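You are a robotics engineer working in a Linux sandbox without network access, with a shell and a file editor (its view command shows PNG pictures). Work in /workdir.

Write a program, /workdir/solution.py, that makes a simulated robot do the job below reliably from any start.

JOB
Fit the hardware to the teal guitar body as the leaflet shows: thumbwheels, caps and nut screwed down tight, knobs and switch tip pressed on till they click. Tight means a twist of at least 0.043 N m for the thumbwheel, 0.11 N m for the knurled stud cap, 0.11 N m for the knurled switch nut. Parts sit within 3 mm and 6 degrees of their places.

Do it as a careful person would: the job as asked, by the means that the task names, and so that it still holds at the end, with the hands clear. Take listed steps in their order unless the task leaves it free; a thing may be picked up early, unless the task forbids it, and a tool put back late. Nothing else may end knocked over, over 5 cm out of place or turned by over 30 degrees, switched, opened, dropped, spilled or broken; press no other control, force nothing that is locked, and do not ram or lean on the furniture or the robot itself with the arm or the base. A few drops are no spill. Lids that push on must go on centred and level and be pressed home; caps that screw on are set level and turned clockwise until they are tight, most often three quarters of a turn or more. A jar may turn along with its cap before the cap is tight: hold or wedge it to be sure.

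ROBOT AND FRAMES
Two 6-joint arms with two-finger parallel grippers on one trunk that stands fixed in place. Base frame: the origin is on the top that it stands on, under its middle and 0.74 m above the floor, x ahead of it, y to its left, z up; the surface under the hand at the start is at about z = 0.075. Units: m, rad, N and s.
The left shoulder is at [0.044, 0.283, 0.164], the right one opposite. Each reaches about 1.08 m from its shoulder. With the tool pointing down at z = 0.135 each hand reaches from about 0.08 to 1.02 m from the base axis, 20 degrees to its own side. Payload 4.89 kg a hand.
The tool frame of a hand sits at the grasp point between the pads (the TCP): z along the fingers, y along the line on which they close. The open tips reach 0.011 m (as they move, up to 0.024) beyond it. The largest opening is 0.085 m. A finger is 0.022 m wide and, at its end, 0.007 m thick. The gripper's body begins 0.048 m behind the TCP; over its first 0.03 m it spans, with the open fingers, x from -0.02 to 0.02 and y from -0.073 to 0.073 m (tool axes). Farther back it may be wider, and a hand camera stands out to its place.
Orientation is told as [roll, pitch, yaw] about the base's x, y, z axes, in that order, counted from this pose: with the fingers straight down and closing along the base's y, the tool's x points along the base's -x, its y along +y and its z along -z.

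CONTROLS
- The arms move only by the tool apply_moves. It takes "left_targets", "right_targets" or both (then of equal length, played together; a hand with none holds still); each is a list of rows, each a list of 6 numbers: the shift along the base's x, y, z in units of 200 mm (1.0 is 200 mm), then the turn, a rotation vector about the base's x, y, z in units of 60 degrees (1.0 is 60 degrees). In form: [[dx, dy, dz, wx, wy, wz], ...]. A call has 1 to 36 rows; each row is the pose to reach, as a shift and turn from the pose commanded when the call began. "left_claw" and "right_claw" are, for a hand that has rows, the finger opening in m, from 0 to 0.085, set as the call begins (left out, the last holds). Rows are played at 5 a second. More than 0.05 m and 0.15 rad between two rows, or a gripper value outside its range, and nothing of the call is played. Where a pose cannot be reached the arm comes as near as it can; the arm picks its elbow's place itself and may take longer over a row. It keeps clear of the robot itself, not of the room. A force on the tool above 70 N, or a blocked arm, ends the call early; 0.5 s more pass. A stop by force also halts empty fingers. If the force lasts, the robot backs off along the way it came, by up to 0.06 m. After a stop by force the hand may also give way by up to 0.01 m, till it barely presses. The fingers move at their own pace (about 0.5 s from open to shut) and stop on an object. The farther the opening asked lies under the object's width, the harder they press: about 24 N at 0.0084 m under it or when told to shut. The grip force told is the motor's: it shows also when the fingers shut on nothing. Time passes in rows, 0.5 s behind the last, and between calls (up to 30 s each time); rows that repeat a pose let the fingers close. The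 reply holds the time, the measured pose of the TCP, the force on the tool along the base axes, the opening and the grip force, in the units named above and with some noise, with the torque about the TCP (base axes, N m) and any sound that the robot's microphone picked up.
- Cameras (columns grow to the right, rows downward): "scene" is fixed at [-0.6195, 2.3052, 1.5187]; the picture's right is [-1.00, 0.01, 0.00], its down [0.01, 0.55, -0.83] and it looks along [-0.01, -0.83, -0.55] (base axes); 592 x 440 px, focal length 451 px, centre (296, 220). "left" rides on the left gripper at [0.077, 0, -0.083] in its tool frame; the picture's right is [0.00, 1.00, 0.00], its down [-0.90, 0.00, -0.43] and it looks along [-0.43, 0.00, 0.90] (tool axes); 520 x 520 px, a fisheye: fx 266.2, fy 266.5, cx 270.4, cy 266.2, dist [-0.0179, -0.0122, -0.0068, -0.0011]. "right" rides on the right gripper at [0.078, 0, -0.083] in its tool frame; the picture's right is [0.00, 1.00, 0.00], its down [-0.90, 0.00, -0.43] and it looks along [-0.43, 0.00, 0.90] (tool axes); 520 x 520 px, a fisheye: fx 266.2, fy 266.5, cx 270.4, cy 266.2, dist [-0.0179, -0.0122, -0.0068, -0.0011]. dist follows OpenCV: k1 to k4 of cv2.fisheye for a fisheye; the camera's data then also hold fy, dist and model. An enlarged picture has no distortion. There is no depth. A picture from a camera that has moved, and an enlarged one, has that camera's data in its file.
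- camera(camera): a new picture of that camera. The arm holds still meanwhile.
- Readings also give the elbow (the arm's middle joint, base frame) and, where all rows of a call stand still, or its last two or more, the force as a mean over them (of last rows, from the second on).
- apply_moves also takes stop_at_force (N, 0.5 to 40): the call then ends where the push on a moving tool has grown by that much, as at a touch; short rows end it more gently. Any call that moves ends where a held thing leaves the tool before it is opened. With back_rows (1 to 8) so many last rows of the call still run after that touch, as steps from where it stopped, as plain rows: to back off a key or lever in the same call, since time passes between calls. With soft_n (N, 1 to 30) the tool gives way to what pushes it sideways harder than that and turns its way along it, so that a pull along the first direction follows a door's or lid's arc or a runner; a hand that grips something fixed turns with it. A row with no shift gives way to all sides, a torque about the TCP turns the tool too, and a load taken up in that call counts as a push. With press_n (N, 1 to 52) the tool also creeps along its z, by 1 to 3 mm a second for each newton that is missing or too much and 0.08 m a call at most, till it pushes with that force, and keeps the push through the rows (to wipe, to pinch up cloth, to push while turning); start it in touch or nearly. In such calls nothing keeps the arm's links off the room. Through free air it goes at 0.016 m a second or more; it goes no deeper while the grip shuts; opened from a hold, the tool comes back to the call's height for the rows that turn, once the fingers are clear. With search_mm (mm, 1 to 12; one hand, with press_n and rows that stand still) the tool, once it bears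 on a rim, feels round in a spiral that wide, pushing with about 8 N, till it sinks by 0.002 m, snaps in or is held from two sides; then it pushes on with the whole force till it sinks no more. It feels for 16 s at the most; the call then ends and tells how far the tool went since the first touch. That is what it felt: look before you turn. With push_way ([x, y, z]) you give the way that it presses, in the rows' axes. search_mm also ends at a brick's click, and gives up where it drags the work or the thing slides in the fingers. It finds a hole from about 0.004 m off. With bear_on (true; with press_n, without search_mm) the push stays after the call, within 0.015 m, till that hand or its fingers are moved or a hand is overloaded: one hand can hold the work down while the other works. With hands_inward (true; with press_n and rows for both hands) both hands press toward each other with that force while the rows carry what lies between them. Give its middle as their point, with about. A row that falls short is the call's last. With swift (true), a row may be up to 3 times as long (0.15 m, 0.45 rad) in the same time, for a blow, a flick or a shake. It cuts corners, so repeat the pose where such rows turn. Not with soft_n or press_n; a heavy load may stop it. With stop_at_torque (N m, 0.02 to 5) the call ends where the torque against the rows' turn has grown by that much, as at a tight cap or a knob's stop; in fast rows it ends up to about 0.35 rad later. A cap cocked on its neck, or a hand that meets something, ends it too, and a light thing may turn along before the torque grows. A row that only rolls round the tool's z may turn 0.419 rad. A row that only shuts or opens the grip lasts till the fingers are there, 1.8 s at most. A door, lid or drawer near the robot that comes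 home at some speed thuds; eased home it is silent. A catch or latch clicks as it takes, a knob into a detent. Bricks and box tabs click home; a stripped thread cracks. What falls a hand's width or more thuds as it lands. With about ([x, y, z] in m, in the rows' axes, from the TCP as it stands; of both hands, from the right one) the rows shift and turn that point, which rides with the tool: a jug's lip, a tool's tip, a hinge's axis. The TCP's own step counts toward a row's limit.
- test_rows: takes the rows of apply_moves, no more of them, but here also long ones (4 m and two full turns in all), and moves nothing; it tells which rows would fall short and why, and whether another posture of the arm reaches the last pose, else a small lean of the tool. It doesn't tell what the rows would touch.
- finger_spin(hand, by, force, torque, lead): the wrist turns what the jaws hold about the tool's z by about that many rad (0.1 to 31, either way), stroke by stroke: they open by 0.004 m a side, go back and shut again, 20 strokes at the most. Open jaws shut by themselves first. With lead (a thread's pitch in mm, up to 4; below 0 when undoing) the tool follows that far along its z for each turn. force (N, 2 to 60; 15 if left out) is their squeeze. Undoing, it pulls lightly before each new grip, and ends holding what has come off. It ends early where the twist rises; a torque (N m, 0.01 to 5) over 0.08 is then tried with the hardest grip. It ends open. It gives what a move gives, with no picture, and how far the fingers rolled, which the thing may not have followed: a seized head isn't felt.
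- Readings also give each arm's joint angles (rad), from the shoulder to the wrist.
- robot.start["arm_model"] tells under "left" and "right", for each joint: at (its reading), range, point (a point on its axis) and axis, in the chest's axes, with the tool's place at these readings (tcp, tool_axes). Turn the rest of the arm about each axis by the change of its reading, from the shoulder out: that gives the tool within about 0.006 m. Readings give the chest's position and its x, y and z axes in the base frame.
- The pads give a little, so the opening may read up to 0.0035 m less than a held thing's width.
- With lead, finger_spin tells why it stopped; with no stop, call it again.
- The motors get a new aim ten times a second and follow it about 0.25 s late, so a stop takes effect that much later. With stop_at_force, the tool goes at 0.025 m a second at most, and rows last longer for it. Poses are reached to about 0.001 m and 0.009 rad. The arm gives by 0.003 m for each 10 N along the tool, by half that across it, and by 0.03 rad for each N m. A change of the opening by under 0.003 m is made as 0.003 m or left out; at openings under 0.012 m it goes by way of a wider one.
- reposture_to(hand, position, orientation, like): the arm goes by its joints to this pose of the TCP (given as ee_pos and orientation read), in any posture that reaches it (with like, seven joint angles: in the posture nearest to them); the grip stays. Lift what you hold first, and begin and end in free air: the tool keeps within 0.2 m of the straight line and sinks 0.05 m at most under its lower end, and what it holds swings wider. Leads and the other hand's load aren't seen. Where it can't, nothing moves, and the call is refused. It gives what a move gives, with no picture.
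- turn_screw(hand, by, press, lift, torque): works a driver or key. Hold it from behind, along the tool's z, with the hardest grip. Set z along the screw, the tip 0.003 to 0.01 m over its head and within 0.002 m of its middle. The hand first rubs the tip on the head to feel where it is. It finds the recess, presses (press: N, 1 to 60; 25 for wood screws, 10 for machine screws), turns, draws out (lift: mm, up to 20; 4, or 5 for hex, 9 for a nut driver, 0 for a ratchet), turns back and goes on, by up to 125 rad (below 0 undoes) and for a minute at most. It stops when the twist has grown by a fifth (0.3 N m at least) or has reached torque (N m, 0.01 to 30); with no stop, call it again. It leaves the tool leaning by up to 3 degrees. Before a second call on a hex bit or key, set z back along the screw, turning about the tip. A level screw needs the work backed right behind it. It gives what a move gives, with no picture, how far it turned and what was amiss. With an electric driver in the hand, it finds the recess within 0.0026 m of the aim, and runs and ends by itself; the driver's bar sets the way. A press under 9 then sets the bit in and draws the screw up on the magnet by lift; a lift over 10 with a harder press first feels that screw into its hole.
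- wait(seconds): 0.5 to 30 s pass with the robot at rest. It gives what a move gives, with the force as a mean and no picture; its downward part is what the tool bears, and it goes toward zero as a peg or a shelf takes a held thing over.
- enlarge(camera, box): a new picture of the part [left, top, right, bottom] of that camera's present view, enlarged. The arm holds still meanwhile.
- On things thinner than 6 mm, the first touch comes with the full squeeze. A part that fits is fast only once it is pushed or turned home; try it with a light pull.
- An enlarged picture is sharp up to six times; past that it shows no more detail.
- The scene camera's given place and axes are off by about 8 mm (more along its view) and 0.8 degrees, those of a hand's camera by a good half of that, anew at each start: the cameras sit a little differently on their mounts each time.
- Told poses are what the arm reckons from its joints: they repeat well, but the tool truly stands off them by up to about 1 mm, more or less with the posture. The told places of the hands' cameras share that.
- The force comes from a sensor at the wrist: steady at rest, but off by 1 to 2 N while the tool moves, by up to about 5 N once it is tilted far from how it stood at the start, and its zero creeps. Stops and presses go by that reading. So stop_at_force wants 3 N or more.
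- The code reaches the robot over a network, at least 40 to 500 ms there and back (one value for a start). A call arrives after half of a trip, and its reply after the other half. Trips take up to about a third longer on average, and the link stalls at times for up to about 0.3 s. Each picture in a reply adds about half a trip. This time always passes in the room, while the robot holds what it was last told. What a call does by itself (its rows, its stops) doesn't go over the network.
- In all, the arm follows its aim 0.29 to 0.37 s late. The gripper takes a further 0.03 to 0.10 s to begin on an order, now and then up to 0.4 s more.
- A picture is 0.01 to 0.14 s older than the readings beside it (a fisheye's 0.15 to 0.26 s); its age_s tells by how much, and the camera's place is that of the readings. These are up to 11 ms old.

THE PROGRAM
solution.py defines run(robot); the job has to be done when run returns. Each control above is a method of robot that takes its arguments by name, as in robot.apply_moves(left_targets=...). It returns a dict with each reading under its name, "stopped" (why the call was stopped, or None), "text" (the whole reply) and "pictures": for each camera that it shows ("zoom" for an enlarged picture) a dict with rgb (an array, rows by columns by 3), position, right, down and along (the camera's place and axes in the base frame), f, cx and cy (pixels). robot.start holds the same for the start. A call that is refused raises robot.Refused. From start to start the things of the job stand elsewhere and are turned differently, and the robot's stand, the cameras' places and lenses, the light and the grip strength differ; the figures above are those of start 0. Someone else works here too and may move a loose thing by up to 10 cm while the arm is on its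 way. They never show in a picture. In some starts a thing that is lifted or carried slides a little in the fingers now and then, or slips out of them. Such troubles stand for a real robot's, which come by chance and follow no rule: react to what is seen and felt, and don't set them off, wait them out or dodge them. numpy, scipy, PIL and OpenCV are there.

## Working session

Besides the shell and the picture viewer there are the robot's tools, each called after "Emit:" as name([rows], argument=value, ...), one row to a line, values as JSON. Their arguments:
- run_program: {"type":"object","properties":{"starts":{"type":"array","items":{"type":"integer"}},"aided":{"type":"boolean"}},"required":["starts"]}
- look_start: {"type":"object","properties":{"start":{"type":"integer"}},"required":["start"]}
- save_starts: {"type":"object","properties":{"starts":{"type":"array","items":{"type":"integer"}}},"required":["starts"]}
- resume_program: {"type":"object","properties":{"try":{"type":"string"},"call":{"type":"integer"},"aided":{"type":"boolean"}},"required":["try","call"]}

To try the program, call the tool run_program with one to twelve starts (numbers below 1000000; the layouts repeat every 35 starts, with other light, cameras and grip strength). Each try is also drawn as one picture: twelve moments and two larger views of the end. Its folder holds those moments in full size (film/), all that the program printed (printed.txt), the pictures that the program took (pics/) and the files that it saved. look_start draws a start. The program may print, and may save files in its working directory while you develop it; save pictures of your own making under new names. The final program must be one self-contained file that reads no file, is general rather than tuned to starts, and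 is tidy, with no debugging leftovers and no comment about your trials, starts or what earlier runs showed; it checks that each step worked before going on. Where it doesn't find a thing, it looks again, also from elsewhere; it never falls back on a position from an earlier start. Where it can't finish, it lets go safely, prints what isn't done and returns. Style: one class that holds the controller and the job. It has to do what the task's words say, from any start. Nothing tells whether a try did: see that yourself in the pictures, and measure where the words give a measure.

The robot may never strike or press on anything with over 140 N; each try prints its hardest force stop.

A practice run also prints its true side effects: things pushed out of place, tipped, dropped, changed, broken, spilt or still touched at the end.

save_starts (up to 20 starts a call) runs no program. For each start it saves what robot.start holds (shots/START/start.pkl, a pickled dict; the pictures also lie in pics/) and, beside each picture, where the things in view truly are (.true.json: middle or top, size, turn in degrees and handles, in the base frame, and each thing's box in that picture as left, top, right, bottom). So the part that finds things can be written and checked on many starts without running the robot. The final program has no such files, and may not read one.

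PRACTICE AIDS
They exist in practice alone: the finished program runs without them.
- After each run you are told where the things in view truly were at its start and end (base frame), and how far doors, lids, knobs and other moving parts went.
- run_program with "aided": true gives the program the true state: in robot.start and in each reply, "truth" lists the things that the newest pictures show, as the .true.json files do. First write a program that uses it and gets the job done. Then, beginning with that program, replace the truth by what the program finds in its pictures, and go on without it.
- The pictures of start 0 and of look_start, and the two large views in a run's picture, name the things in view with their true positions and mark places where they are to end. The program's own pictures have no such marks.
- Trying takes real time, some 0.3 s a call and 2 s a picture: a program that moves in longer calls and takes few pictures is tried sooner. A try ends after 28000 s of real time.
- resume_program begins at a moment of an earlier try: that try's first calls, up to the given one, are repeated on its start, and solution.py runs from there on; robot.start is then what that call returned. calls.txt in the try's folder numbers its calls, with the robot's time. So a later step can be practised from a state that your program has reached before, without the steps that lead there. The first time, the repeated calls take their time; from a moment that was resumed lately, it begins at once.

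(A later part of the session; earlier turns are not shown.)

```bash
cd /workdir; cat src/30_vision.py
```

```text
# ------------------------------------------------------------------------------------ vision
# A view is an enlarged picture with its pinhole data and its camera's pose in the base frame.

def project(view, points):
    local = carry(inverse(view.pose), points)
    return local[..., :2] / np.maximum(local[..., 2:], 1e-4) * view.f + view.centre


def sample(image, pixels):
    pixels = pixels.astype(np.float32)
    return cv2.remap(image, pixels[..., 0], pixels[..., 1], cv2.INTER_LINEAR, borderMode=cv2.BORDER_REPLICATE)


def in_picture(view, pixels):
    """Which pixels lie in the picture and are not covered by the gripper."""
    inside = ((pixels > 3) & (pixels < np.array(view.clear.shape[::-1]) - 4)).all(axis=-1)
    spots = np.where(inside[..., None], pixels, 0).astype(int)
    return inside & view.clear[spots[..., 1], spots[..., 0]]


def cover(view, points):
    """Marks what a convex solid hides in a view."""
    covered = np.zeros(view.clear.shape, np.uint8)
    cv2.fillConvexPoly(covered, cv2.convexHull(project(view, points).clip(-2e4, 2e4).astype(np.int32)), 1)
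    view.clear &= covered == 0


def trace(view, pose, edges):
    """Pixels and picture normals of a model's samples."""
    pixels = project(view, carry(pose, edges[:, :3]))
    along = project(view, carry(pose, edges[:, :3] + 1e-4 * edges[:, 3:])) - pixels
    along /= np.linalg.norm(along, axis=1, keepdims=True) + 1e-12
    return pixels, along[:, ::-1] * [-1, 1]


def nearest_edges(view, pixels, normals, reach):
    """For each sample, the offset along its normal of the likeliest edge, and its contrast."""
    steps = np.arange(-reach - 1.5, reach + 1.6, 0.5)
    probes = pixels[:, None] + steps[:, None] * normals[:, None]
    along = (normals[:, ::-1] * [-1, 1])[:, None]
    profile = sum(sample(view.image, probes + k * along) for k in (-1.5, 0, 1.5)) / 3
    slope = np.linalg.norm(profile[:, 2:] - profile[:, :-2], axis=2)
    before, here, after = slope[:, :-2], slope[:, 1:-1], slope[:, 2:]
    peaks = np.where((here >= before) & (here >= after), here, 0)
    steps = steps[2:-2]
    best = (peaks / (peaks + 8) * np.exp(-(steps / reach) ** 2)).argmax(axis=1)
    at = np.arange(len(best)), best
    bend = np.minimum(before[at] - 2 * here[at] + after[at], -1e-6)
    return steps[best] + 0.25 * np.clip((before[at] - after[at]) / bend, -2, 2), peaks[at]


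def magnification(view, pose):
    """Pixels to the metre at a pose."""
    return view.f / carry(inverse(view.pose), pose[:3, 3])[2]


def refine(views, model, pose, slack, reaches=(1.5, 1.0, 0.7, 0.5, 0.45)):
    """Moves a model onto the pictures' edges.

    slack: how far the pose may be off along (mm) and about (rad) its own axes; reaches: the search
    width of each round, in mm. Returns the pose and the share of samples that lie on an edge.
    """
    slack, change = np.array(slack, float), np.zeros(6)

    def moved(amount):
        return pose @ frame(amount[:3] * slack[:3] * MM, turn(*amount[3:] * slack[3:]))

    for reach in reaches:
        now, found = moved(change), []
        for view in views:
            edges = model(carry(inverse(now), view.pose[:3, 3]))
            pixels, normals = trace(view, now, edges)
            seen = in_picture(view, pixels)
            if seen.sum() < 4:
                continue
            edges, pixels, normals = edges[seen], pixels[seen], normals[seen]
            per_mm = MM * magnification(view, now @ frame(edges[:, :3].mean(axis=0)))
            width = max(2.0, reach * per_mm)
            offsets, contrast = nearest_edges(view, pixels, normals, width)
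            shifts = [project(view, carry(moved(change + 1e-3 * axis), edges[:, :3])) - pixels for axis in np.eye(6)]
            limits = max(0.8, width / 3), max(1.0, 0.25 * per_mm, 0.55 * reach * per_mm)
            found.append(np.column_stack([np.einsum("kni,ni->nk", shifts, normals) * 1e3, offsets, contrast,
                                          np.tile(limits, (len(edges), 1))]))
        if not found:
            return pose, 0.0
        rows, (offsets, contrast, scale, tolerance) = np.vstack(found)[:, :6], np.vstack(found)[:, 6:].T
        trust = np.where(contrast > 3, contrast / (contrast + 8), 0)
        shift = np.zeros(6)
        for power in (1, 1, 1, 2, 2, 2):
            weight = trust / (1 + ((offsets - rows @ shift) / scale) ** 2) ** power / scale ** 2
            shift = np.linalg.solve(rows.T @ (rows * weight[:, None]) + np.eye(6), rows.T @ (weight * offsets) - change)
        change += shift
        hits = (np.abs(offsets - rows @ shift) < tolerance) & (contrast > 3)
    return moved(change), float(hits.mean())


def best_fit(views, model, poses, *options):
    """Refines each of the poses and returns the one that fits best, with its share."""
    return max((refine(views, model, pose, *options) for pose in poses), key=lambda fit: fit[1])


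def edge_field(image, softness):
    """Edge directions as complex numbers of doubled angle, of length near 1 on clear edges."""
    gx, gy = (cv2.Sobel(image, cv2.CV_32F, dx, 1 - dx) / 8 for dx in (1, 0))
    xx, yy, xy = (gx * gx).sum(axis=2), (gy * gy).sum(axis=2), (gx * gy).sum(axis=2)
    return ((xx - yy + 2j * xy) / (xx + yy + softness ** 2)).astype(np.complex64)


def shifted_onto_edges(view, model, pose, reach):
    """The pose, shifted across the picture by about reach metres at most, that lays a model best on edges."""
    edges = model(carry(inverse(pose), view.pose[:3, 3]))
    scale = magnification(view, pose @ frame(edges[:, :3].mean(axis=0)))
    reach = int(reach * scale) + 1
    pixels, normals = trace(view, pose, edges)
    field = np.pad(edge_field(view.image, 6) * view.clear, 2 * reach + 1)
    height, width = view.clear.shape
    score = np.zeros((2 * reach + 1, 2 * reach + 1))
    for (u, v), (nx, ny) in zip(np.round(pixels).astype(int), normals):
        if -reach <= u < width + reach and -reach <= v < height + reach:
            patch = field[v + reach + 1:v + 3 * reach + 2, u + reach + 1:u + 3 * reach + 2]
            score += (patch * (nx - 1j * ny) ** 2).real
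    row, column = np.unravel_index(cv2.GaussianBlur(score, (0, 0), 1.0).argmax(), score.shape)
    return frame(view.pose[:3, :2] @ (np.array([column, row]) - reach) / scale) @ pose


def slid_onto_edges(view, model, pose, reach):
    """As shifted_onto_edges, but the pose keeps its height."""
    shifted = shifted_onto_edges(view, model, pose, reach)
    ray = shifted[:3, 3] - view.pose[:3, 3]
    return frame(ray * (pose[2, 3] - shifted[2, 3]) / ray[2]) @ shifted


def top_view(view, level, low, high, cell):
    """The picture as a map of a level plane, rows along y, with where it shows the plane."""
    x, y = np.meshgrid(np.arange(low[0], high[0], cell), np.arange(low[1], high[1], cell))
    points = np.dstack([x, y, np.full_like(x, level)])
    pixels = project(view, points)
    shrink = cell * view.f * view.pose[2, 2] / (level - view.pose[2, 3])
    image = cv2.GaussianBlur(view.image, (0, 0), shrink / 2.5) if shrink > 2 else view.image
    return sample(image, pixels), in_picture(view, pixels)


def footprint(view, level):
    """The corners, low and high, of the part of a level plane that a view shows."""
    corners = np.array([(u, v) for u in (0, view.clear.shape[1]) for v in (0, view.clear.shape[0])])
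    rays = np.column_stack([(corners - view.centre) / view.f, np.ones(4)]) @ view.pose[:3, :3].T
    spots = view.pose[:2, 3] + rays[:, :2] * (view.pose[2, 3] - level) / np.maximum(-rays[:, 2:], 0.7)
    return spots.min(axis=0), spots.max(axis=0)


def edge_map(views, level, cell):
    """The edge field of a level plane, pieced together from views, and the place of its first cell."""
    corners = np.array([footprint(view, level) for view in views])
    low, high, total, count = corners.min(axis=(0, 1)), corners.max(axis=(0, 1)), 0, 0
    for view in views:
        image, shown = top_view(view, level, low, high, cell)
        shown = cv2.erode(shown.astype(np.float32), None)
        total, count = total + edge_field(image, 5) * shown, count + shown
    field = total / np.maximum(count, 1)
    return cv2.GaussianBlur(field.real, (0, 0), 0.7) + 1j * cv2.GaussianBlur(field.imag, (0, 0), 0.7), low


def matches(views, edges, ground, yaws, cell, count):
    """The best places for a flat model that stands on the ground level, as (score, pose)."""
    field, low = edge_map(views, ground + edges[:, 2].mean(), cell)
    radius = int(np.abs(edges[:, :2]).max() / cell) + 2
    size = [fft.next_fast_len(length + radius) for length in field.shape]
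    spectrum = fft.fft2(field, size)
    best, best_yaw = np.full(field.shape, -1.0), np.zeros(field.shape)
    for yaw in yaws:
        spots = (edges[:, 0] + 1j * edges[:, 1]) * np.exp(1j * yaw) / cell
        stencil = np.zeros(size, np.complex64)
        np.add.at(stencil, (np.round(spots.imag).astype(int), np.round(spots.real).astype(int)),
                  -((edges[:, 3] + 1j * edges[:, 4]) * np.exp(1j * yaw)) ** 2 / len(edges))
        score = fft.ifft2(spectrum * fft.fft2(stencil).conj()).real[:field.shape[0], :field.shape[1]]
        best_yaw[score > best] = yaw
        best = np.maximum(best, score)
    found = []
    for _ in range(count):
        row, column = np.unravel_index(best.argmax(), best.shape)
        found.append((best[row, column], flat(low[0] + column * cell, low[1] + row * cell, ground,
                                              best_yaw[row, column])))
        cv2.circle(best, (int(column), int(row)), int(12 * MM / cell), -1, -1)
    return found


def colours(view, pose, points):
    """The red, green and blue at these points of a thing."""
    return sample(view.image, project(view, carry(pose, points[:, :3]))[None])[0]


def has_its_colour(view, shape, pose):
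    """Whether a match has the colours that tell its part from others of a like outline."""
    eye, height = carry(inverse(pose), view.pose[:3, 3]), shape.height / MM
    if shape.name in PICKUPS and shape.rest != "lying":
        poles = colours(view, pose, box((-9, 9), range(-25, 26, 10), (height,)) * MM)
        casing = colours(view, pose, box((0,), range(-25, 26, 5), (height,)) * MM)
        contrast = np.median(poles[:, 2]) - np.median(casing[:, 2])
        return (contrast > 0) == (shape.name == "black pickup") if shape.rest == "upright" else abs(contrast) < 35
    if shape.name in ("gold knob", "black knob"):
        top, flank, ground = (colours(view, pose, patch) for patch in (
            arc(0, 0, 16, 9.5, 24), near_rim(9, 12.2, eye, 12, 0.9), arc(0, 0, 16, 18, 24)))
        if max(np.median(patch @ (1, 0, -1)) for patch in (top, flank)) > 50:
            return shape.name == "gold knob"
        warmth = [patch @ (1, 0, -1) / (patch @ (1, 0, 1) + 1) for patch in (top, ground)]
        return shape.name == "black knob" and np.percentile(abs(warmth[0] - warmth[1]), 60) > 0.075
    if shape.name == "switch tip":
        patches = arc(0, 0, 0.85 * height, 3.8, 12), near_rim(0.5 * height, 4, eye, 8, 0.9)
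        return any(red - blue > max(70, 0.42 * red) and (green < 0.72 * red or red > 245)
                   for red, green, blue in (np.median(colours(view, pose, patch), axis=0) for patch in patches))
    return True


def candidates(view, shape, ground):
    """The things of this shape that seem to stand on a level, best first."""
    yaws = [0.0] if shape.round else np.radians(np.arange(0, 180, 10 if shape.length < 0.04 else 4))
    return [Record(shape=shape, pose=pose, score=score, leaning=False)
            for score, pose in matches([view], shape.plan, ground, yaws, (0.7 if shape.length < 0.04 else 1) * MM, 8)
            if score > shape.least and has_its_colour(view, shape, pose)]


def close_fit(view, shape, pose):
    """The pose near this one in which a shape fits a close view best, and how well it fits."""
    yaws = [0] if shape.round else range(0, 360, 20) if shape.rest == "lying" else range(-6, 7, 2)
    poses = [slid_onto_edges(view, shape.edges, pose @ flat(0, along, 0, np.radians(yaw)), 7 * MM)
             for yaw in yaws for along in ((0, -0.01, 0.01) if shape.edges is pickup_edges else (0,))]
    pose, quality = best_fit([view], shape.edges, poses, level_slack(shape, 2), (1.5, 1.0, 0.7, 0.7))
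    return pose, quality * has_its_colour(view, shape, pose)


def whole_fit(view, shape, pose, leaning, either_way):
    """Fits a long part's whole model near a pose, either level or leaning, and if asked, turned about as well.

    Returns the pose, the share of the model that lies on edges, and how much speaks for it.
    """
    middle, poses = frame(UP * shape.height / 2), []
    turns = ((-0.25, 0, 0.25), (-0.45, 0, 0.45), (-0.1, 0.1)) if leaning else ((0,), (0,), np.linspace(-0.2, 0.2, 9))
    for pitch, roll, yaw in box(*turns):
        lift = 0.35 * (abs(pitch) * shape.length + abs(roll) * shape.width)
        poses += [pose @ flat(0, 0, lift, yaw + half) @ middle @ frame(axes=turn(pitch, roll)) @ inverse(middle)
                  for half in (0, np.pi)[:1 + (either_way and shape.rest not in ("upright", "flipped"))]]
    poses = [slid_onto_edges(view, shape.whole, each, 0.012) for each in poses]
    slack = (3, 3, 5, 0.15, 0.25, 0.08) if leaning else level_slack(shape, 2)
    pose, share = best_fit([view], shape.whole, poses, slack, (2.5, 2, 1.5, 1.2, 1.2))
    pixels = project(view, carry(pose, shape.whole(carry(inverse(pose), view.pose[:3, 3]))[:, :3]))
    extent = len(np.unique(pixels[in_picture(view, pixels)] // (0.8 * MM * magnification(view, pose)), axis=0))
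    return pose, share, (share - 0.55) * extent


def how_it_rests(view, shapes, thing, ground):
    """Which of a fallen part's shapes a close view shows: that shape, its pose, its share, and whether it leans.

    The pose leaves out any roll, as the fingers undo that when they close.
    """
    level_pose = flat(*thing.pose[:2, 3], ground, heading(thing.pose))
    fits = [(shape, leaning, *whole_fit(view, shape, level_pose, leaning, thing.leaning or shape is not thing.shape))
            for shape in shapes for leaning in {False, thing.leaning and shape.rest != "askew"}]
    shape, leaning, pose, share, _ = max(fits, key=lambda fit: 0.8 * fit[4] - 8 if fit[1] else fit[4])
    share *= has_its_colour(view, shape, pose) or leaning and shape.rest != "upright"
    axes = turn(z=np.arctan2(-pose[0, 1], pose[1, 1])) @ turn(x=np.arcsin(pose[2, 1]) * leaning)
    foot = carry(pose, UP * shape.height / 2) - axes @ UP * shape.height / 2
    foot[2] = max(foot[2], ground - shape.grip + 0.5 * MM) if leaning else ground
    return shape, frame(foot, axes), share, leaning


def distinct(things, wanted):
    """The likeliest of these things that do not overlap, as many of each name as are wanted."""
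    def rank(thing):
        shape, margin = thing.shape, thing.score - thing.shape.least
        return min(int(shape.length / 0.02), 2), shape.length > 0.04 and shape.rest == "upright" and margin > 0.12, margin

    chosen, wanted = [], Counter(wanted)
    for thing in sorted(things, key=rank, reverse=True):
        taken = (plot(other.pose, other.shape) for other in chosen)
        if wanted[thing.shape.name] > 0 and all(outside(each, spot(thing.pose)) > 0.4 * thing.shape.width
                                                for each in taken):
            chosen.append(thing)
            wanted[thing.shape.name] -= 1
    return chosen


def shelf_front(views, beyond):
    """The x of the long straight edges, on the bench and at the shelf's top, that lie beyond the body."""
    profile = 0
    for view in views:
        for level in (0, SHELF_TOP):
            image, shown = top_view(view, level, (beyond, -0.5), (beyond + 0.3, 0.7), MM)
            profile = profile + (edge_field(image, 5).real * cv2.erode(shown.astype(np.uint8), None)).sum(axis=0)
    return beyond + cv2.GaussianBlur(profile[None], (0, 0), 1.5).argmax() * MM


def kit_corner(views, shelf, right_of):
    """The near left corner of the bluish mat under the amplifier kit, or None where there is none."""
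    low, cell, total, count = np.array([0.17, right_of - 0.5]), 4 * MM, 0, 0
    for view in views:
        image, shown = top_view(view, 0, low, (shelf, right_of), cell)
        total, count = total + shown * (image[..., 2] + 1) / (image[..., 0] + 1), count + shown
    blueness = total / np.maximum(count, 1)
    blue = (blueness > 1.4 * np.percentile(blueness[count > 0], 25)).astype(np.uint8)
    _, labels, blobs, _ = cv2.connectedComponentsWithStats(cv2.morphologyEx(blue, cv2.MORPH_OPEN, np.ones((2, 2))))
    wide = blobs[:, cv2.CC_STAT_WIDTH] * cell > 0.1
    rows, columns = np.nonzero(wide[labels] & (labels > 0))
    if len(rows) == 0:
        return None
    edge = np.median([rows[columns == column].max() for column in np.unique(columns)])
    return low + cell * np.array([columns[rows <= edge].min(), edge])
```

```bash
cd /workdir; cat src/50_control.py
```

```text
# ------------------------------------------------------------------------------------- robot

STATIONS = {"left": (0.64, 0.39, 0.14), "right": (-0.36, -0.11)}
TILTS = (0.0, 0.15, 0.3, 0.45, 0.6, 0.75, 0.9, 1.05, 1.2, -0.15, -0.3, -0.45, -0.6)
MAST = cylinder(45, 900)
ALIKE = (0.025, 0.025, 0.025, 0.5, 0.2)
RELEASE = 0.007
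DRAG = 0.045
TRIES = 12


class Trouble(Exception):
    """A step did not go as it should."""


class GuitarFitter:
    """The robot's controller and the job."""

    def __init__(self, robot):
        self.robot = robot
        self.state = robot.start
        self.lens = {hand: robot.start["pictures"][hand] for hand in HANDS}
        self.base = {hand: complex(*robot.start["arm_model"][hand]["point"][0][:2]) for hand in HANDS}
        self.aim = {hand: self.tool(hand) for hand in HANDS}
        self.mount = {hand: self.told_mount(hand) for hand in HANDS}
        self.body = self.shelf = self.kit = self.board = self.load = self.working = None
        self.loose, self.fallen, self.mistaken, self.blocked = [], {"switch tip"}, deque(maxlen=4), []
        self.steps = leaflet()
        self.setbacks, self.able, self.clicked = 0, HANDS, False
        self.chance = np.random.default_rng(0)

    # ------------------------------------------------------------------------------ readings

    def tool(self, hand):
        axes = Rotation.from_euler("xyz", self.state[hand + "_orientation"]).as_matrix() @ DOWN
        return frame(self.state[hand + "_ee_pos"], axes)

    def height(self, hand):
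        return self.state[hand + "_ee_pos"][2]

    def gap(self, hand):
        return self.state[hand + "_finger_gap"]

    def stance(self, hand):
        """The commanded stance, its yaw counted on through half turns as the wrist counts it."""
        aim, joints = self.aim[hand], self.state[hand + "_joint angles"]
        yaw, rough = np.arctan2(-aim[0, 1], aim[1, 1]), SIDE[hand] * (joints[6] - joints[0])
        return np.r_[aim[:3, 3], rough + wrap(yaw - rough), np.arctan2(aim[:3, 2] @ forward(yaw), -aim[2, 2])]

    def told_mount(self, hand):
        lens = self.lens[hand]
        axes = Rotation.from_matrix(np.column_stack([lens["right"], lens["down"], lens["along"]]))
        return inverse(self.tool(hand)) @ frame(lens["position"], axes.as_matrix())

    # -------------------------------------------------------------------------------- motion

    def rows(self, hand, stances):
        """Stances as the rows of a call: shifts and turns from the commanded pose."""
        origin, rows, last = self.aim[hand], [], np.zeros(3)
        for stance in stances:
            short = Rotation.from_matrix(tool_axes(*stance[3:]) @ origin[:3, :3].T).as_rotvec()
            long = short * (1 - 2 * np.pi / (np.linalg.norm(short) + 1e-9))
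            last = short if np.linalg.norm(short - last) < np.linalg.norm(long - last) else long
            rows.append(np.r_[(stance[:3] - origin[:3, 3]) / 0.2, last / (np.pi / 3)].tolist())
        return rows

    def play(self, hand, stances, claw=None, **options):
        """One call of rows. Keeps track of the commanded pose, of clicks and of the load."""
        if claw is not None:
            options[hand + "_claw"] = float(np.clip(claw, 0, FULL_OPEN))
        rows = self.rows(hand, stances)
        lead_in = np.linspace(0, rows[0], int(np.linalg.norm(rows[0][3:]) / 0.135) + 2)[1:-1].tolist()
        self.state = self.robot.apply_moves(**{hand + "_targets": lead_in + rows}, **options)
        self.clicked |= any(line.startswith("heard") and ("snap" in line or "click" in line)
                            for line in self.state["text"].split("\n"))
        aim, tool = pose_of(stances[-1]), self.tool(hand)
        if "stop_at_force" in options and self.state["stopped"]:
            aim[2, 3] = tool[2, 3]
        astray = np.linalg.norm(tool[:3, 3] - aim[:3, 3]) > 4 * MM or np.abs(tool - aim)[:3, :3].max() > 0.05
        pressing = "stop_at_force" in options and not self.state["stopped"]
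        self.aim[hand] = tool if astray and not pressing or "press_n" in options else aim
        if self.load and self.load.hand == hand and self.gap(hand) < self.load.gap - 3 * MM:
            self.lose_load()

    def follow(self, hand, waypoints, claw=None, step=0.04):
        """Moves through free air along straight lines."""
        corners = [self.stance(hand), *waypoints]
        stances = [each for start, end in zip(corners, corners[1:]) if np.abs(end - start).max() > 1e-4
                   for each in between(start, end, step)] + corners[-1:] * 2
        for first in range(0, len(stances), 22):
            chunk = stances[first:first + 22]
            self.play(hand, chunk + chunk[-1:], claw if first == 0 else None)
            if self.state["stopped"] or np.linalg.norm(self.tool(hand)[:3, 3] - chunk[-1][:3]) > 6 * MM:
                raise Trouble(f"the {hand} arm did not get where it was sent")

    def grip(self, hand, claw):
        self.follow(hand, [], claw)

    def feel(self, hand, goal, force, step=MM):
        """Moves straight up or down to a stance, or until the push has grown by force."""
        start = self.stance(hand)
        stances = between(start, goal, max(step, abs(goal[2] - start[2]) / 32))
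        self.play(hand, stances + stances[-1:] * 2, stop_at_force=force)

    def rise(self, hand, by):
        self.follow(hand, [self.stance(hand) + RAISE * by], step=0.012)

    def spin(self, hand, turns, pitch, twist, squeeze):
        """Turns what is between the fingers along its thread. Tells whether the twist was reached, and the roll."""
        self.state = self.robot.finger_spin(hand=hand, by=float(2 * np.pi * turns), force=squeeze, torque=float(twist),
                                            lead=float(np.sign(turns) * pitch / MM))
        self.aim[hand] = self.tool(hand)
        rolled = re.search(r"fingers rolled: *(-?[\d.]+)", self.state["text"])
        return "rose to the torque asked for" in self.state["text"], float(rolled[1]) if rolled else 0.0

    # ------------------------------------------------------------------------------ planning

    def obstacles(self, but=None):
        """Everything known to stand on the bench, as prisms, but for one thing or step."""
        solids = [MAST] + [cylinder(65, 230) + (base.real, base.imag, 0) for base in self.base.values()]
        if self.body is None:
            return [prism(solid) for solid in solids]
        solids.append(box((self.shelf, 2), (-2, 2), (SHELF_TOP,)))
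        solids += [box((self.shelf + 0.01 + depth, 2), (-2, 2), (SHELF_TOP + 1.4 * (depth + 0.025),))
                   for depth in np.arange(0, 0.2, 0.025)]
        if self.kit is not None:
            solids += [box((self.kit[0] + 0.015, 2), (-2, self.kit[1] - inset), (top,)) for inset, top in KIT_TIERS]
        if self.board is not None:
            solids.append(carry(self.board, BOARD))
            solids += [cylinder(6, PEG_TOP / MM) + peg for peg in carry(self.board, PEGS)
                       if but not in self.loose or abs(spot(but.pose) - complex(*peg[:2])) > 0.01]
        solids += [carry(self.body @ at(*place), cylinder(4, 22)) for place in POSTS + STUDS + SHAFTS + [SWITCH]]
        solids += [carry(self.site(step, step.final), step.shape.hull) for step in self.steps
                   if step.on and step is not but]
        solids += [carry(thing.pose, thing.shape.hull) for thing in self.loose if thing is not but]
        return [prism(solid) for solid in solids] + [(self.outline(5 * MM), BODY_TOP)]

    def site(self, step, foot=0.0):
        return self.body @ step.site @ frame(UP * foot)

    def outline(self, margin=0.0):
        corners = BODY_OUTLINE @ [MM, 1j * MM]
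        along = np.roll(corners, -1) - np.roll(corners, 1)
        return spot(self.body) + np.exp(1j * heading(self.body)) * (corners + 1j * margin * along / abs(along))

    def easy_yaw(self, hand, where):
        """The heading of the arm's plane with its wrist over a spot: the yaw that leaves the wrist unturned."""
        way = where - self.base[hand]
        return np.angle(way) + SIDE[hand] * np.arcsin(0.133 / max(abs(way), 0.14))

    def balls(self, hand, stance, gap, loaded):
        """The hand, wrist and forearm's end in a stance, with the load if asked, as points with radii."""
        pose = pose_of(stance)
        points = gripper_points(round(gap, 3))
        if loaded and self.load and self.load.hand == hand:
            hull = carry(self.load.held, self.load.shape.hull)
            points = np.vstack([points, hull, *((hull + np.roll(hull, k, axis=0)) / 2 for k in (1, 2))])
        joints = carry(pose, [(0, 0, -0.12), (0, 0, -0.18), (0, 0, -WRIST)])
        across = np.cross(forward(self.easy_yaw(hand, complex(*joints[-1, :2]))), UP)
        inward = np.cross(across, pose[:3, 2])
        knee = joints[-1] + 0.1 * inward / np.linalg.norm(inward)
        joints = np.vstack([joints, knee, knee + SIDE[hand] * 0.127 * across])
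        radii = np.array([0.04, 0.042, 0.05, 0.05, 0.055]) + (knee[2] < 0.19) * np.array([0, 0, 0, 0.012, 0.022])
        return np.block([[carry(pose, points) + 2 * MM * UP, np.zeros((len(points), 1))], [joints, radii[:, None]]])

    def room(self, hand, stances, gap, prisms, loaded=False):
        """For each stance, the room between the hand and the obstacles, and between the wrist and the bench."""
        balls = np.array([self.balls(hand, stance, gap, loaded) for stance in stances])
        return np.minimum(clearance(prisms, balls), (balls[:, -5:, 2] - balls[:, -5:, 3]).min(axis=1))

    def effort(self, hand, where):
        """How hard it is to have the wrist over a spot: near the arm's base, far off, or across past the mast."""
        reach, across = abs(where - self.base[hand]), -SIDE[hand] * self.easy_yaw(hand, where)
        return 25 * max(0.255 - reach, 0) + 8 * max(reach - 0.8, 0) + 8 * max(across - 0.92, 0) * (reach > 0.5)

    def strain(self, hand, stance):
        """How awkward a stance is for the arm."""
        twist = abs(stance[3] - self.easy_yaw(hand, wrist(stance)))
        return 0.1 * twist + 10 * max(twist - 2.85, 0) + self.effort(hand, wrist(stance))

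    def legs_in_reach(self, hand, stances):
        """How many legs of a way through these stances the arm can go without falling short."""
        corners = np.array([self.stance(hand), *stances])
        lengths = np.abs(np.diff(corners, axis=0) * (1, 1, 1, 0.25, 0.25)).max(axis=1)
        counts = 1 + (lengths / max(0.03, lengths.sum() / (36 - len(stances)))).astype(int)
        rows = [row for start, end, count in zip(corners, corners[1:], counts)
                for row in np.linspace(start, end, count + 1)[1:]]
        try:
            answer = self.robot.test_rows(**{hand + "_targets": self.rows(hand, rows)})["text"]
        except self.robot.Refused:
            return 0
        if "every row is in reach" in answer:
            return len(stances)
        short = re.search(r"row (\d+)", answer)
        return int(np.searchsorted(np.cumsum(counts), int(short[1]))) if short else 0

    def swing(self, hand, start, goal):
        """Upright stances that take the hand in a wide arc round its arm's base, from start's side to goal's."""
        ways = [wrist(end) - self.base[hand] for end in (start, goal)]
        ends = [(np.angle(way), max(abs(way), 0.33), end[3]) for way, end in zip(ways, (start, goal))]
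        stops = np.linspace(*ends, int(abs(ends[1][0] - ends[0][0]) / 0.5) + 2)
        spots = self.base[hand] + stops[:, 1] * np.exp(1j * stops[:, 0])
        return [np.array([where.real, where.imag, 0, yaw, 0]) for where, yaw in zip(spots, stops[:, 2])]

    def ways(self, hand, goal, prisms):
        """Clear ways to a stance: up, across and down; in an arc round the base; and that with upright ends."""
        start = self.stance(hand)
        if np.abs(goal - start)[:2].max() < 6 * MM and np.abs(goal - start)[3:].max() < 0.1:
            yield [np.r_[goal[:2], max(goal[2], start[2]), goal[3:]], goal]
            return
        arc_stops = self.swing(hand, start, goal)
        for stops in ([start, goal], arc_stops, [start, *arc_stops, goal]):
            for level in (0.1, 0.115, 0.15, 0.2, 0.26):
                legs = [np.r_[stop[:2], max(stop[2], level), stop[3:]] for stop in stops]
                legs = [start, *legs, goal] if stops is arc_stops else legs
                path = legs[:1] + [each for a, b in zip(legs, legs[1:]) for each in between(a, b, 0.015)]
                room = self.room(hand, path, self.gap(hand), prisms, loaded=True)
                if room.min() >= max(min(0.012, room[0], room[-1]), 4 * MM):
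                    yield legs + [goal]
                    break

    def ranked(self, hand, options, prisms):
        """The best of the options whose stances are all clear, best first.

        After setbacks the order is varied, so that things are seen and taken in another way, and
        stances like one in which the hand was blocked come late.
        """
        whims = 0.08 * min(self.setbacks, 4) * self.chance.random(len(options))
        for stance in self.blocked:
            whims += [1.5 * all(abs(option.stances[-1] - stance) < ALIKE) for option in options]
        strains = np.array([max(self.strain(hand, stance) for stance in option.stances) for option in options])
        costs, clear = strains + whims + [option.cost for option in options], {}
        for k in costs.argsort():
            if strains[k] < 1.2 and len(clear) < 200:
                room = self.room(hand, options[k].stances, options[k].gap, prisms).min()
                if room > (2.5 if self.setbacks < 3 else 1) * MM:
                    clear[options[k]] = costs[k] - 35 * min(room, 0.01)
        return sorted(clear, key=clear.get)[:100]

    def go(self, hand, options, but=None):
        """Goes to the first stance of the best option whose stances are all clear and in reach.

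        An option has stances, the gap of the fingers in them, and a cost. Returns it, or None.
        """
        if self.working not in (hand, None):
            self.park(self.working)
        empty = not (self.load and self.load.hand == hand)
        if empty and options and self.gap(hand) > options[0].gap + 0.01:
            self.grip(hand, options[0].gap)
        for option in self.ranked(hand, options, self.obstacles(but)):
            for way in self.ways(hand, option.stances[0], self.obstacles()):
                beyond = self.legs_in_reach(hand, way + option.stances[1:]) - len(way)
                if beyond == len(option.stances) - 1:
                    self.working = hand
                    self.follow(hand, way[:-1])
                    self.follow(hand, way[-1:], option.gap if empty else None)
                    return option
                if beyond >= 0:
                    break
        return None

    def go_to(self, hand, stance):
        return self.go(hand, [Record(stances=[np.array(stance, float)], gap=FULL_OPEN, cost=0)])

    def parking(self, hand):
        middle = 0 if self.body is None else self.body[1, 3]
        out = max(0.42, SIDE[hand] * middle + 0.45)
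        return np.array([0.42 - 0.4 * (out - 0.42), SIDE[hand] * out, 0.29, 0, 0])

    def park(self, hand):
        if not self.go_to(hand, self.parking(hand)):
            raise Trouble(f"there is no way to move the {hand} arm aside")
        self.working = None

    def yaws(self, hand, where, first=None, period=None):
        """The yaws within the wrist's range that differ from first by whole periods."""
        easy = self.easy_yaw(hand, where)
        first, period = easy if first is None else first, period or np.pi / 10
        return easy + wrap(first - easy + np.arange(0, 2 * np.pi - 1e-6, period))

    # ------------------------------------------------------------------------------ pictures

    def enlarge(self, hand, window):
        picture = self.robot.enlarge(camera=hand, box=[int(round(edge)) for edge in window])["pictures"]["zoom"]
        image, tool = cv2.GaussianBlur(picture["rgb"].astype(np.float32), (0, 0), 0.8), self.tool(hand)
        view = Record(image=image, f=picture["f"], centre=np.array([picture["cx"], picture["cy"]]),
                      pose=tool @ self.mount[hand], tool=tool, clear=np.ones(image.shape[:2], bool))
        for block in gripper_blocks(self.gap(hand)):
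            cover(view, carry(tool, block))
        return view

    def look(self, hand, points, margin):
        """An enlarged picture that shows these points and margin metres around them."""
        lens = self.lens[hand]
        local = carry(inverse(self.tool(hand) @ self.mount[hand]), np.atleast_2d(points))
        off_axis = np.linalg.norm(local[:, :2], axis=1, keepdims=True) + 1e-9
        angle = np.arctan2(off_axis, local[:, 2:])
        angle = angle * np.polyval([*lens["dist"][::-1], 1], angle ** 2)
        pixels = local[:, :2] / off_axis * angle * lens["f"] + [lens["cx"], lens["cy"]]
        border = margin * lens["f"] / np.linalg.norm(local, axis=1, keepdims=True)
        low, high = (pixels - border).min(axis=0), (pixels + border).max(axis=0)
        half = np.clip((high - low).max() / 2, 42, 170)
        middle = np.clip((low + high) / 2, half + 30, 490 - half)
        return self.enlarge(hand, [*(middle - half), *(middle + half)])

    def calibrate(self, hand):
        """Finds the camera's true mount from the edges of the open fingers. Returns how well they fit."""
        fingers = [finger_edges(side) for side in (-1, 1)]
        both = joined(*(lambda eye, edges=edges: edges for edges in fingers))
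        wide = self.enlarge(hand, (130, 270, 410, 430))
        wide.clear[:] = True
        poses = [shifted_onto_edges(wide, both, frame(wide.pose[:3, 2] * depth * MM) @ wide.tool, 0.01)
                 for depth in range(-18, 19, 2)]
        pose, _ = best_fit([wide], both, poses, (3, 3, 3, 0.015, 0.015, 0.015), (1.8, 1.3, 0.9, 0.7, 0.45))
        self.mount[hand] = inverse(pose) @ wide.pose
        close = [self.look(hand, carry(wide.tool, edges[:, :3]), 4 * MM) for edges in fingers]
        for view in close:
            view.clear[:] = True
        pose, quality = refine(close, both, wide.tool, (2, 2, 2, 0.015, 0.015, 0.015), (0.6, 0.4, 0.3, 0.25, 0.25))
        self.mount[hand] = inverse(pose) @ close[0].pose
        return quality
```

```bash
cd /workdir; cat src/60_find.py
```

```text
    # ------------------------------------------------------------------------ finding things

    def get_ready(self):
        """Draws both hands back from the shelf, and calibrates their cameras."""
        for hand in reversed(HANDS):
            back = self.stance(hand)
            back[0] = min(back[0], 0.42)
            self.follow(hand, [back, self.parking(hand)], FULL_OPEN)
        for hand in HANDS:
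            told, tried = self.mount[hand], []
            for y in STATIONS[hand] * 2:
                self.go_to(hand, [0.46 - 0.04 * len(tried), y, 0.29, 0, 0])
                self.mount[hand] = told
                tried.append((self.calibrate(hand), self.mount[hand]))
                if tried[-1][0] > 0.88:
                    break
            self.mount[hand] = max(tried, key=lambda entry: entry[0])[1]

    def scan(self, hand, y):
        """Two views that show a strip of the bench from the shelf to the robot."""
        extra, views = 0 if self.shelf is None else max(self.shelf - 0.63, 0), []
        stops = [(0.46 + extra, 0.0, 0.34 + extra, 0.68 + extra), (0.43, 0.445, 0.07, 0.42)]
        for x, tilt, near, far in sorted(stops, key=lambda stop: abs(stop[1] - self.stance(hand)[4])):
            if self.go_to(hand, [x, y, 0.29, 0, tilt]):
                views.append(self.look(hand, [(near, y, 0), (far, y, 0)], 5 * MM))
        return views

    def peer(self, hand, shift=0.0):
        """A view of the bench between the mast and an arm's base."""
        side, out = SIDE[hand], abs(shift)
        if not self.go_to(hand, [0.12 + out / 2, side * (0.12 + out / 3), 0.2, side * (3 * out - 1), 0.6 + out]):
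            return []
        return [self.look(hand, box((-0.04, 0.1), (side * 0.05, side * 0.33), (0,)), 5 * MM)]

    def survey(self, shift=0.0):
        """Looks over the bench; from the second time on, over its nearest part as well."""
        first, views = self.body is None, []
        for hand in HANDS:
            views += [view for y in STATIONS[hand] for view in self.scan(hand, y + shift)]
            views += [] if first else self.peer(hand, shift)
        if not views or not self.find_body(views) and first:
            return
        if first:
            self.shelf = shelf_front(views, self.outline().real.max() - 0.01)
            self.kit = kit_corner(views, self.shelf, self.outline().imag.min() - 0.02)
        self.take_stock(views, thorough=not first)

    def find_body(self, views):
        outline = np.vstack([polygon(BODY_OUTLINE, -2, 5), copies(cavity_edges, CAVITIES)(UP)])
        poses = [pose for _, pose in matches(views, outline, BODY_TOP, np.radians(np.arange(0, 360, 3)), 3 * MM, 2)]
        pose, quality = best_fit(views, self.body_edges(), poses + [self.body] * (self.body is not None),
                                 (4, 4, 0.3, 0.002, 0.002, 0.03), (5, 4, 2.5, 1.8, 1.2))
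        if quality > 0.55:
            self.body = flat(*pose[:2, 3], BODY_TOP, heading(pose))
        return quality > 0.55

    def body_edges(self):
        """The model of the body as it looks now: its bare fixtures, and the parts that are on it."""
        fitted = [step for step in self.steps if step.on]
        bare = [placed(model, at(*place)) for model, places in FIXTURES for place in places
                if all(abs(spot(step.site) - complex(*place) * MM) > 0.01 for step in fitted)]
        return joined(*bare, *(placed(step.shape.edges, step.site @ frame(UP * step.final)) for step in fitted))

    def shapes(self, name):
        """The ways in which a part may rest: upright, unless it may have fallen."""
        return SHAPES[name] if name in self.fallen else [UPRIGHT[name]]

    def ground_under(self, where):
        if outside(self.outline(5 * MM), where) == 0:
            return BODY_TOP
        on_board = self.board is not None and outside(prism(carry(self.board, BOARD))[0], where) == 0
        return BOARD_TOP if on_board else 0.0

    def may_lie_there(self, thing):
        """Whether a match stands on the ground of its place, within the bench, and is no peg or part of the body."""
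        shape, where, level = thing.shape, spot(thing.pose), thing.pose[2, 3]
        pegs = np.array([9j]) if self.board is None else carry(self.board, PEGS)[:, :2] @ [1, 1j]
        if level == PEG_SEAT:
            return abs(pegs - where).min() < 6 * MM
        in_kit = self.kit is not None and where.real > self.kit[0] + 0.02 and where.imag < self.kit[1] - 0.02
        on_site = any(outside(plot(self.site(step), step.shape), where) < 3 * MM for step in self.steps
                      if step.on and step.name == shape.name or shape.length < 0.04 and (step.on or step.shape.round))
        on_site |= shape.name in PICKUPS and shape.rest != "upright" and any(
            abs(where - spot(self.body @ at(*cavity))) < 0.02 for cavity in CAVITIES)
        on_bench = 0 < self.shelf - where.real < BENCH_DEPTH and abs(where.imag - self.body[1, 3]) < 0.62 and all(
            abs(where - base) > 0.07 for base in self.base.values())
        off_pegs = outside(plot(thing.pose, shape), pegs).min() > 4 * MM
        return level == self.ground_under(where) and on_bench and off_pegs and not in_kit and not on_site

    def take_stock(self, views, thorough):
        """Notes the peg board and the loose parts that these views show.

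        A thorough search also covers parts that have fallen over, or lie on the board or the body.
        """
        (score, board), = matches(views, rectangle(0, 0, 5, 120, 120, 4), 0, np.radians(np.arange(0, 90, 3)), 1.5 * MM, 1)
        self.board = board if score > 0.72 else self.board
        wanted = Counter(step.name for step in self.steps if not step.on)
        wanted.subtract([self.load.shape.name] if self.load else [])
        things = [thing for thing in self.loose if not any(
            in_picture(view, project(view, carry(thing.pose, thing.shape.hull))).all() for view in views)]
        for shape in (shape for name in +wanted for shape in self.shapes(name)):
            usual_rest = "lying" if shape.name == "switch tip" else "upright"
            usual = [PEG_SEAT if shape.name in ON_PEGS else 0.0] * (shape.rest == usual_rest)
            for level in {*usual, 0.0, BOARD_TOP, BODY_TOP} if thorough else usual:
                for thing in (thing for view in views for thing in candidates(view, shape, level)):
                    thing.score -= 0.05 * (level not in usual) + 0.12 * sum(
                        name == shape.name and abs(where - spot(thing.pose)) < 0.01 for name, where in self.mistaken)
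                    thing.leaning = shape.name in self.fallen and shape.whole is not None
                    things += [thing] * bool(thing.score > shape.least and self.may_lie_there(thing))
        self.loose = distinct(things, wanted)

    def look_around(self, hand, where):
        """Looks over the strip of the bench where something has moved or fallen."""
        views = self.scan(hand, where.imag)
        if where.real < 0.2:
            views += self.peer("left" if where.imag > 0 else "right")
        if not views:
            return
        if abs(where.imag - self.body[1, 3]) < 0.1:
            self.find_body(views)
        self.take_stock(views, thorough=True)

    def find(self, name):
        """A loose part of this name, looked for again from other places if none is known."""
        for shift in (0.0, 0.12, -0.1, None):
            things = [thing for thing in self.loose if thing.shape.name == name]
            if things:
                return max(things, key=lambda thing: (thing.pose[2, 3] >= BODY_TOP, thing.score))
            if shift is not None:
                if shift:
                    self.mistaken.clear()
                    self.fallen.add(name)
                self.survey(shift + self.chance.uniform(-0.02, 0.02))
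        raise LookupError(f"no {name} is to be seen")

    def sight(self, hand, thing):
        """Measures a loose thing from close by, and how it rests. Tells whether it is still there."""
        shapes = self.shapes(thing.shape.name)
        view = self.look(hand, carry(thing.pose, thing.shape.hull), 0.02 if thing.leaning else 0.012)
        if thing.shape.whole and len(shapes) > 1:
            ground = self.ground_under(spot(thing.pose)) if thing.leaning else thing.pose[2, 3]
            shape, pose, quality, leaning = how_it_rests(view, shapes, thing, ground)
        else:
            pose, quality, shape = max(((*close_fit(view, shape, thing.pose), shape) for shape in shapes),
                                       key=lambda fit: fit[1])
            pose, leaning = flat(*pose[:2, 3], thing.pose[2, 3], heading(pose)), False
        if quality > 0.66:
            thing.shape, thing.pose, thing.leaning = shape, pose, leaning
        return quality > 0.66

    def locate(self, hand, step):
        """Measures a step's site from close by, past the load, and sets the body's pose by it."""
        expected = self.site(step)
        points = carry(expected, step.marks[0](UP + forward(0))[:, :3])
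        view = self.look(hand, points, 0.012)
        if not step.shape.hollow:
            cover(view, carry(view.tool @ self.load.held, self.load.shape.hull))
        poses = [expected, slid_onto_edges(view, step.marks[0], expected, 8 * MM)]
        pose, quality = best_fit([view], step.marks[0], poses, level_slack(step.shape, 1.5))
        for marks in step.marks[1:]:
            pose, _ = refine([view], marks, pose, level_slack(step.shape, 0.5), (0.8, 0.6, 0.45, 0.45))
        if quality < 0.5 or abs(spot(pose) - spot(expected)) > 9 * MM:
            self.look_around(hand, spot(self.body))
            raise Trouble(f"the site of the {step.name} is not where it was")
        self.body = flat(*pose[:2, 3], BODY_TOP, heading(pose)) @ inverse(step.site)

    def recentre(self, hand, step, foot):
        """Follows the body to where the turning of a part has dragged it."""
        expected = self.site(step, foot)
        pose, quality = close_fit(self.look(hand, carry(expected, step.shape.hull), 0.01), step.shape, expected)
        if quality > 0.6:
            self.body = flat(*(pose - expected)[:2, 3], 0) @ self.body

    def measure_load(self, lean, sink=0.1):
        """The load's pose in the hand, and how well it fits.

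        lean: how far it may have turned about the closing line; sink: how far it may have sunk, in mm.
        """
        load = self.load
        expected = self.tool(load.hand) @ load.held
        view = self.look(load.hand, carry(expected, load.shape.hull), 5 * MM + sink * MM)
        slack = level_slack(load.shape, 1.5)
        slack[2], slack[3 + np.abs(load.held[1, :2]).argmax()] = sink, lean
        poses = [frame(-UP * depth * MM) @ expected for depth in np.arange(0, 3 * sink, 1.5)]
        poses.append(slid_onto_edges(view, load.shape.edges, expected, 4 * MM))
        pose, quality = best_fit([view], load.shape.edges, poses, slack)
        return inverse(view.tool) @ pose, quality

    def holds_true(self, within):
        """Whether the load is within so much of where it was in the fingers. A wide one may have sunk straight down."""
        load = self.load
        wide = load.shape.width > 0.035
        held, quality = self.measure_load(1e-3 if load.shape.round else 0.05, 3 if wide else 0.1)
        sunk = frame((0, 0, (inverse(load.held) @ held)[2, 3]))
        moved = np.linalg.norm(carry(held, load.shape.hull) - carry(load.held @ sunk, load.shape.hull), axis=1)
        if quality < 0.55 * load.quality or moved.max() > within:
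            return False
        load.held = load.held @ sunk
        return True
```

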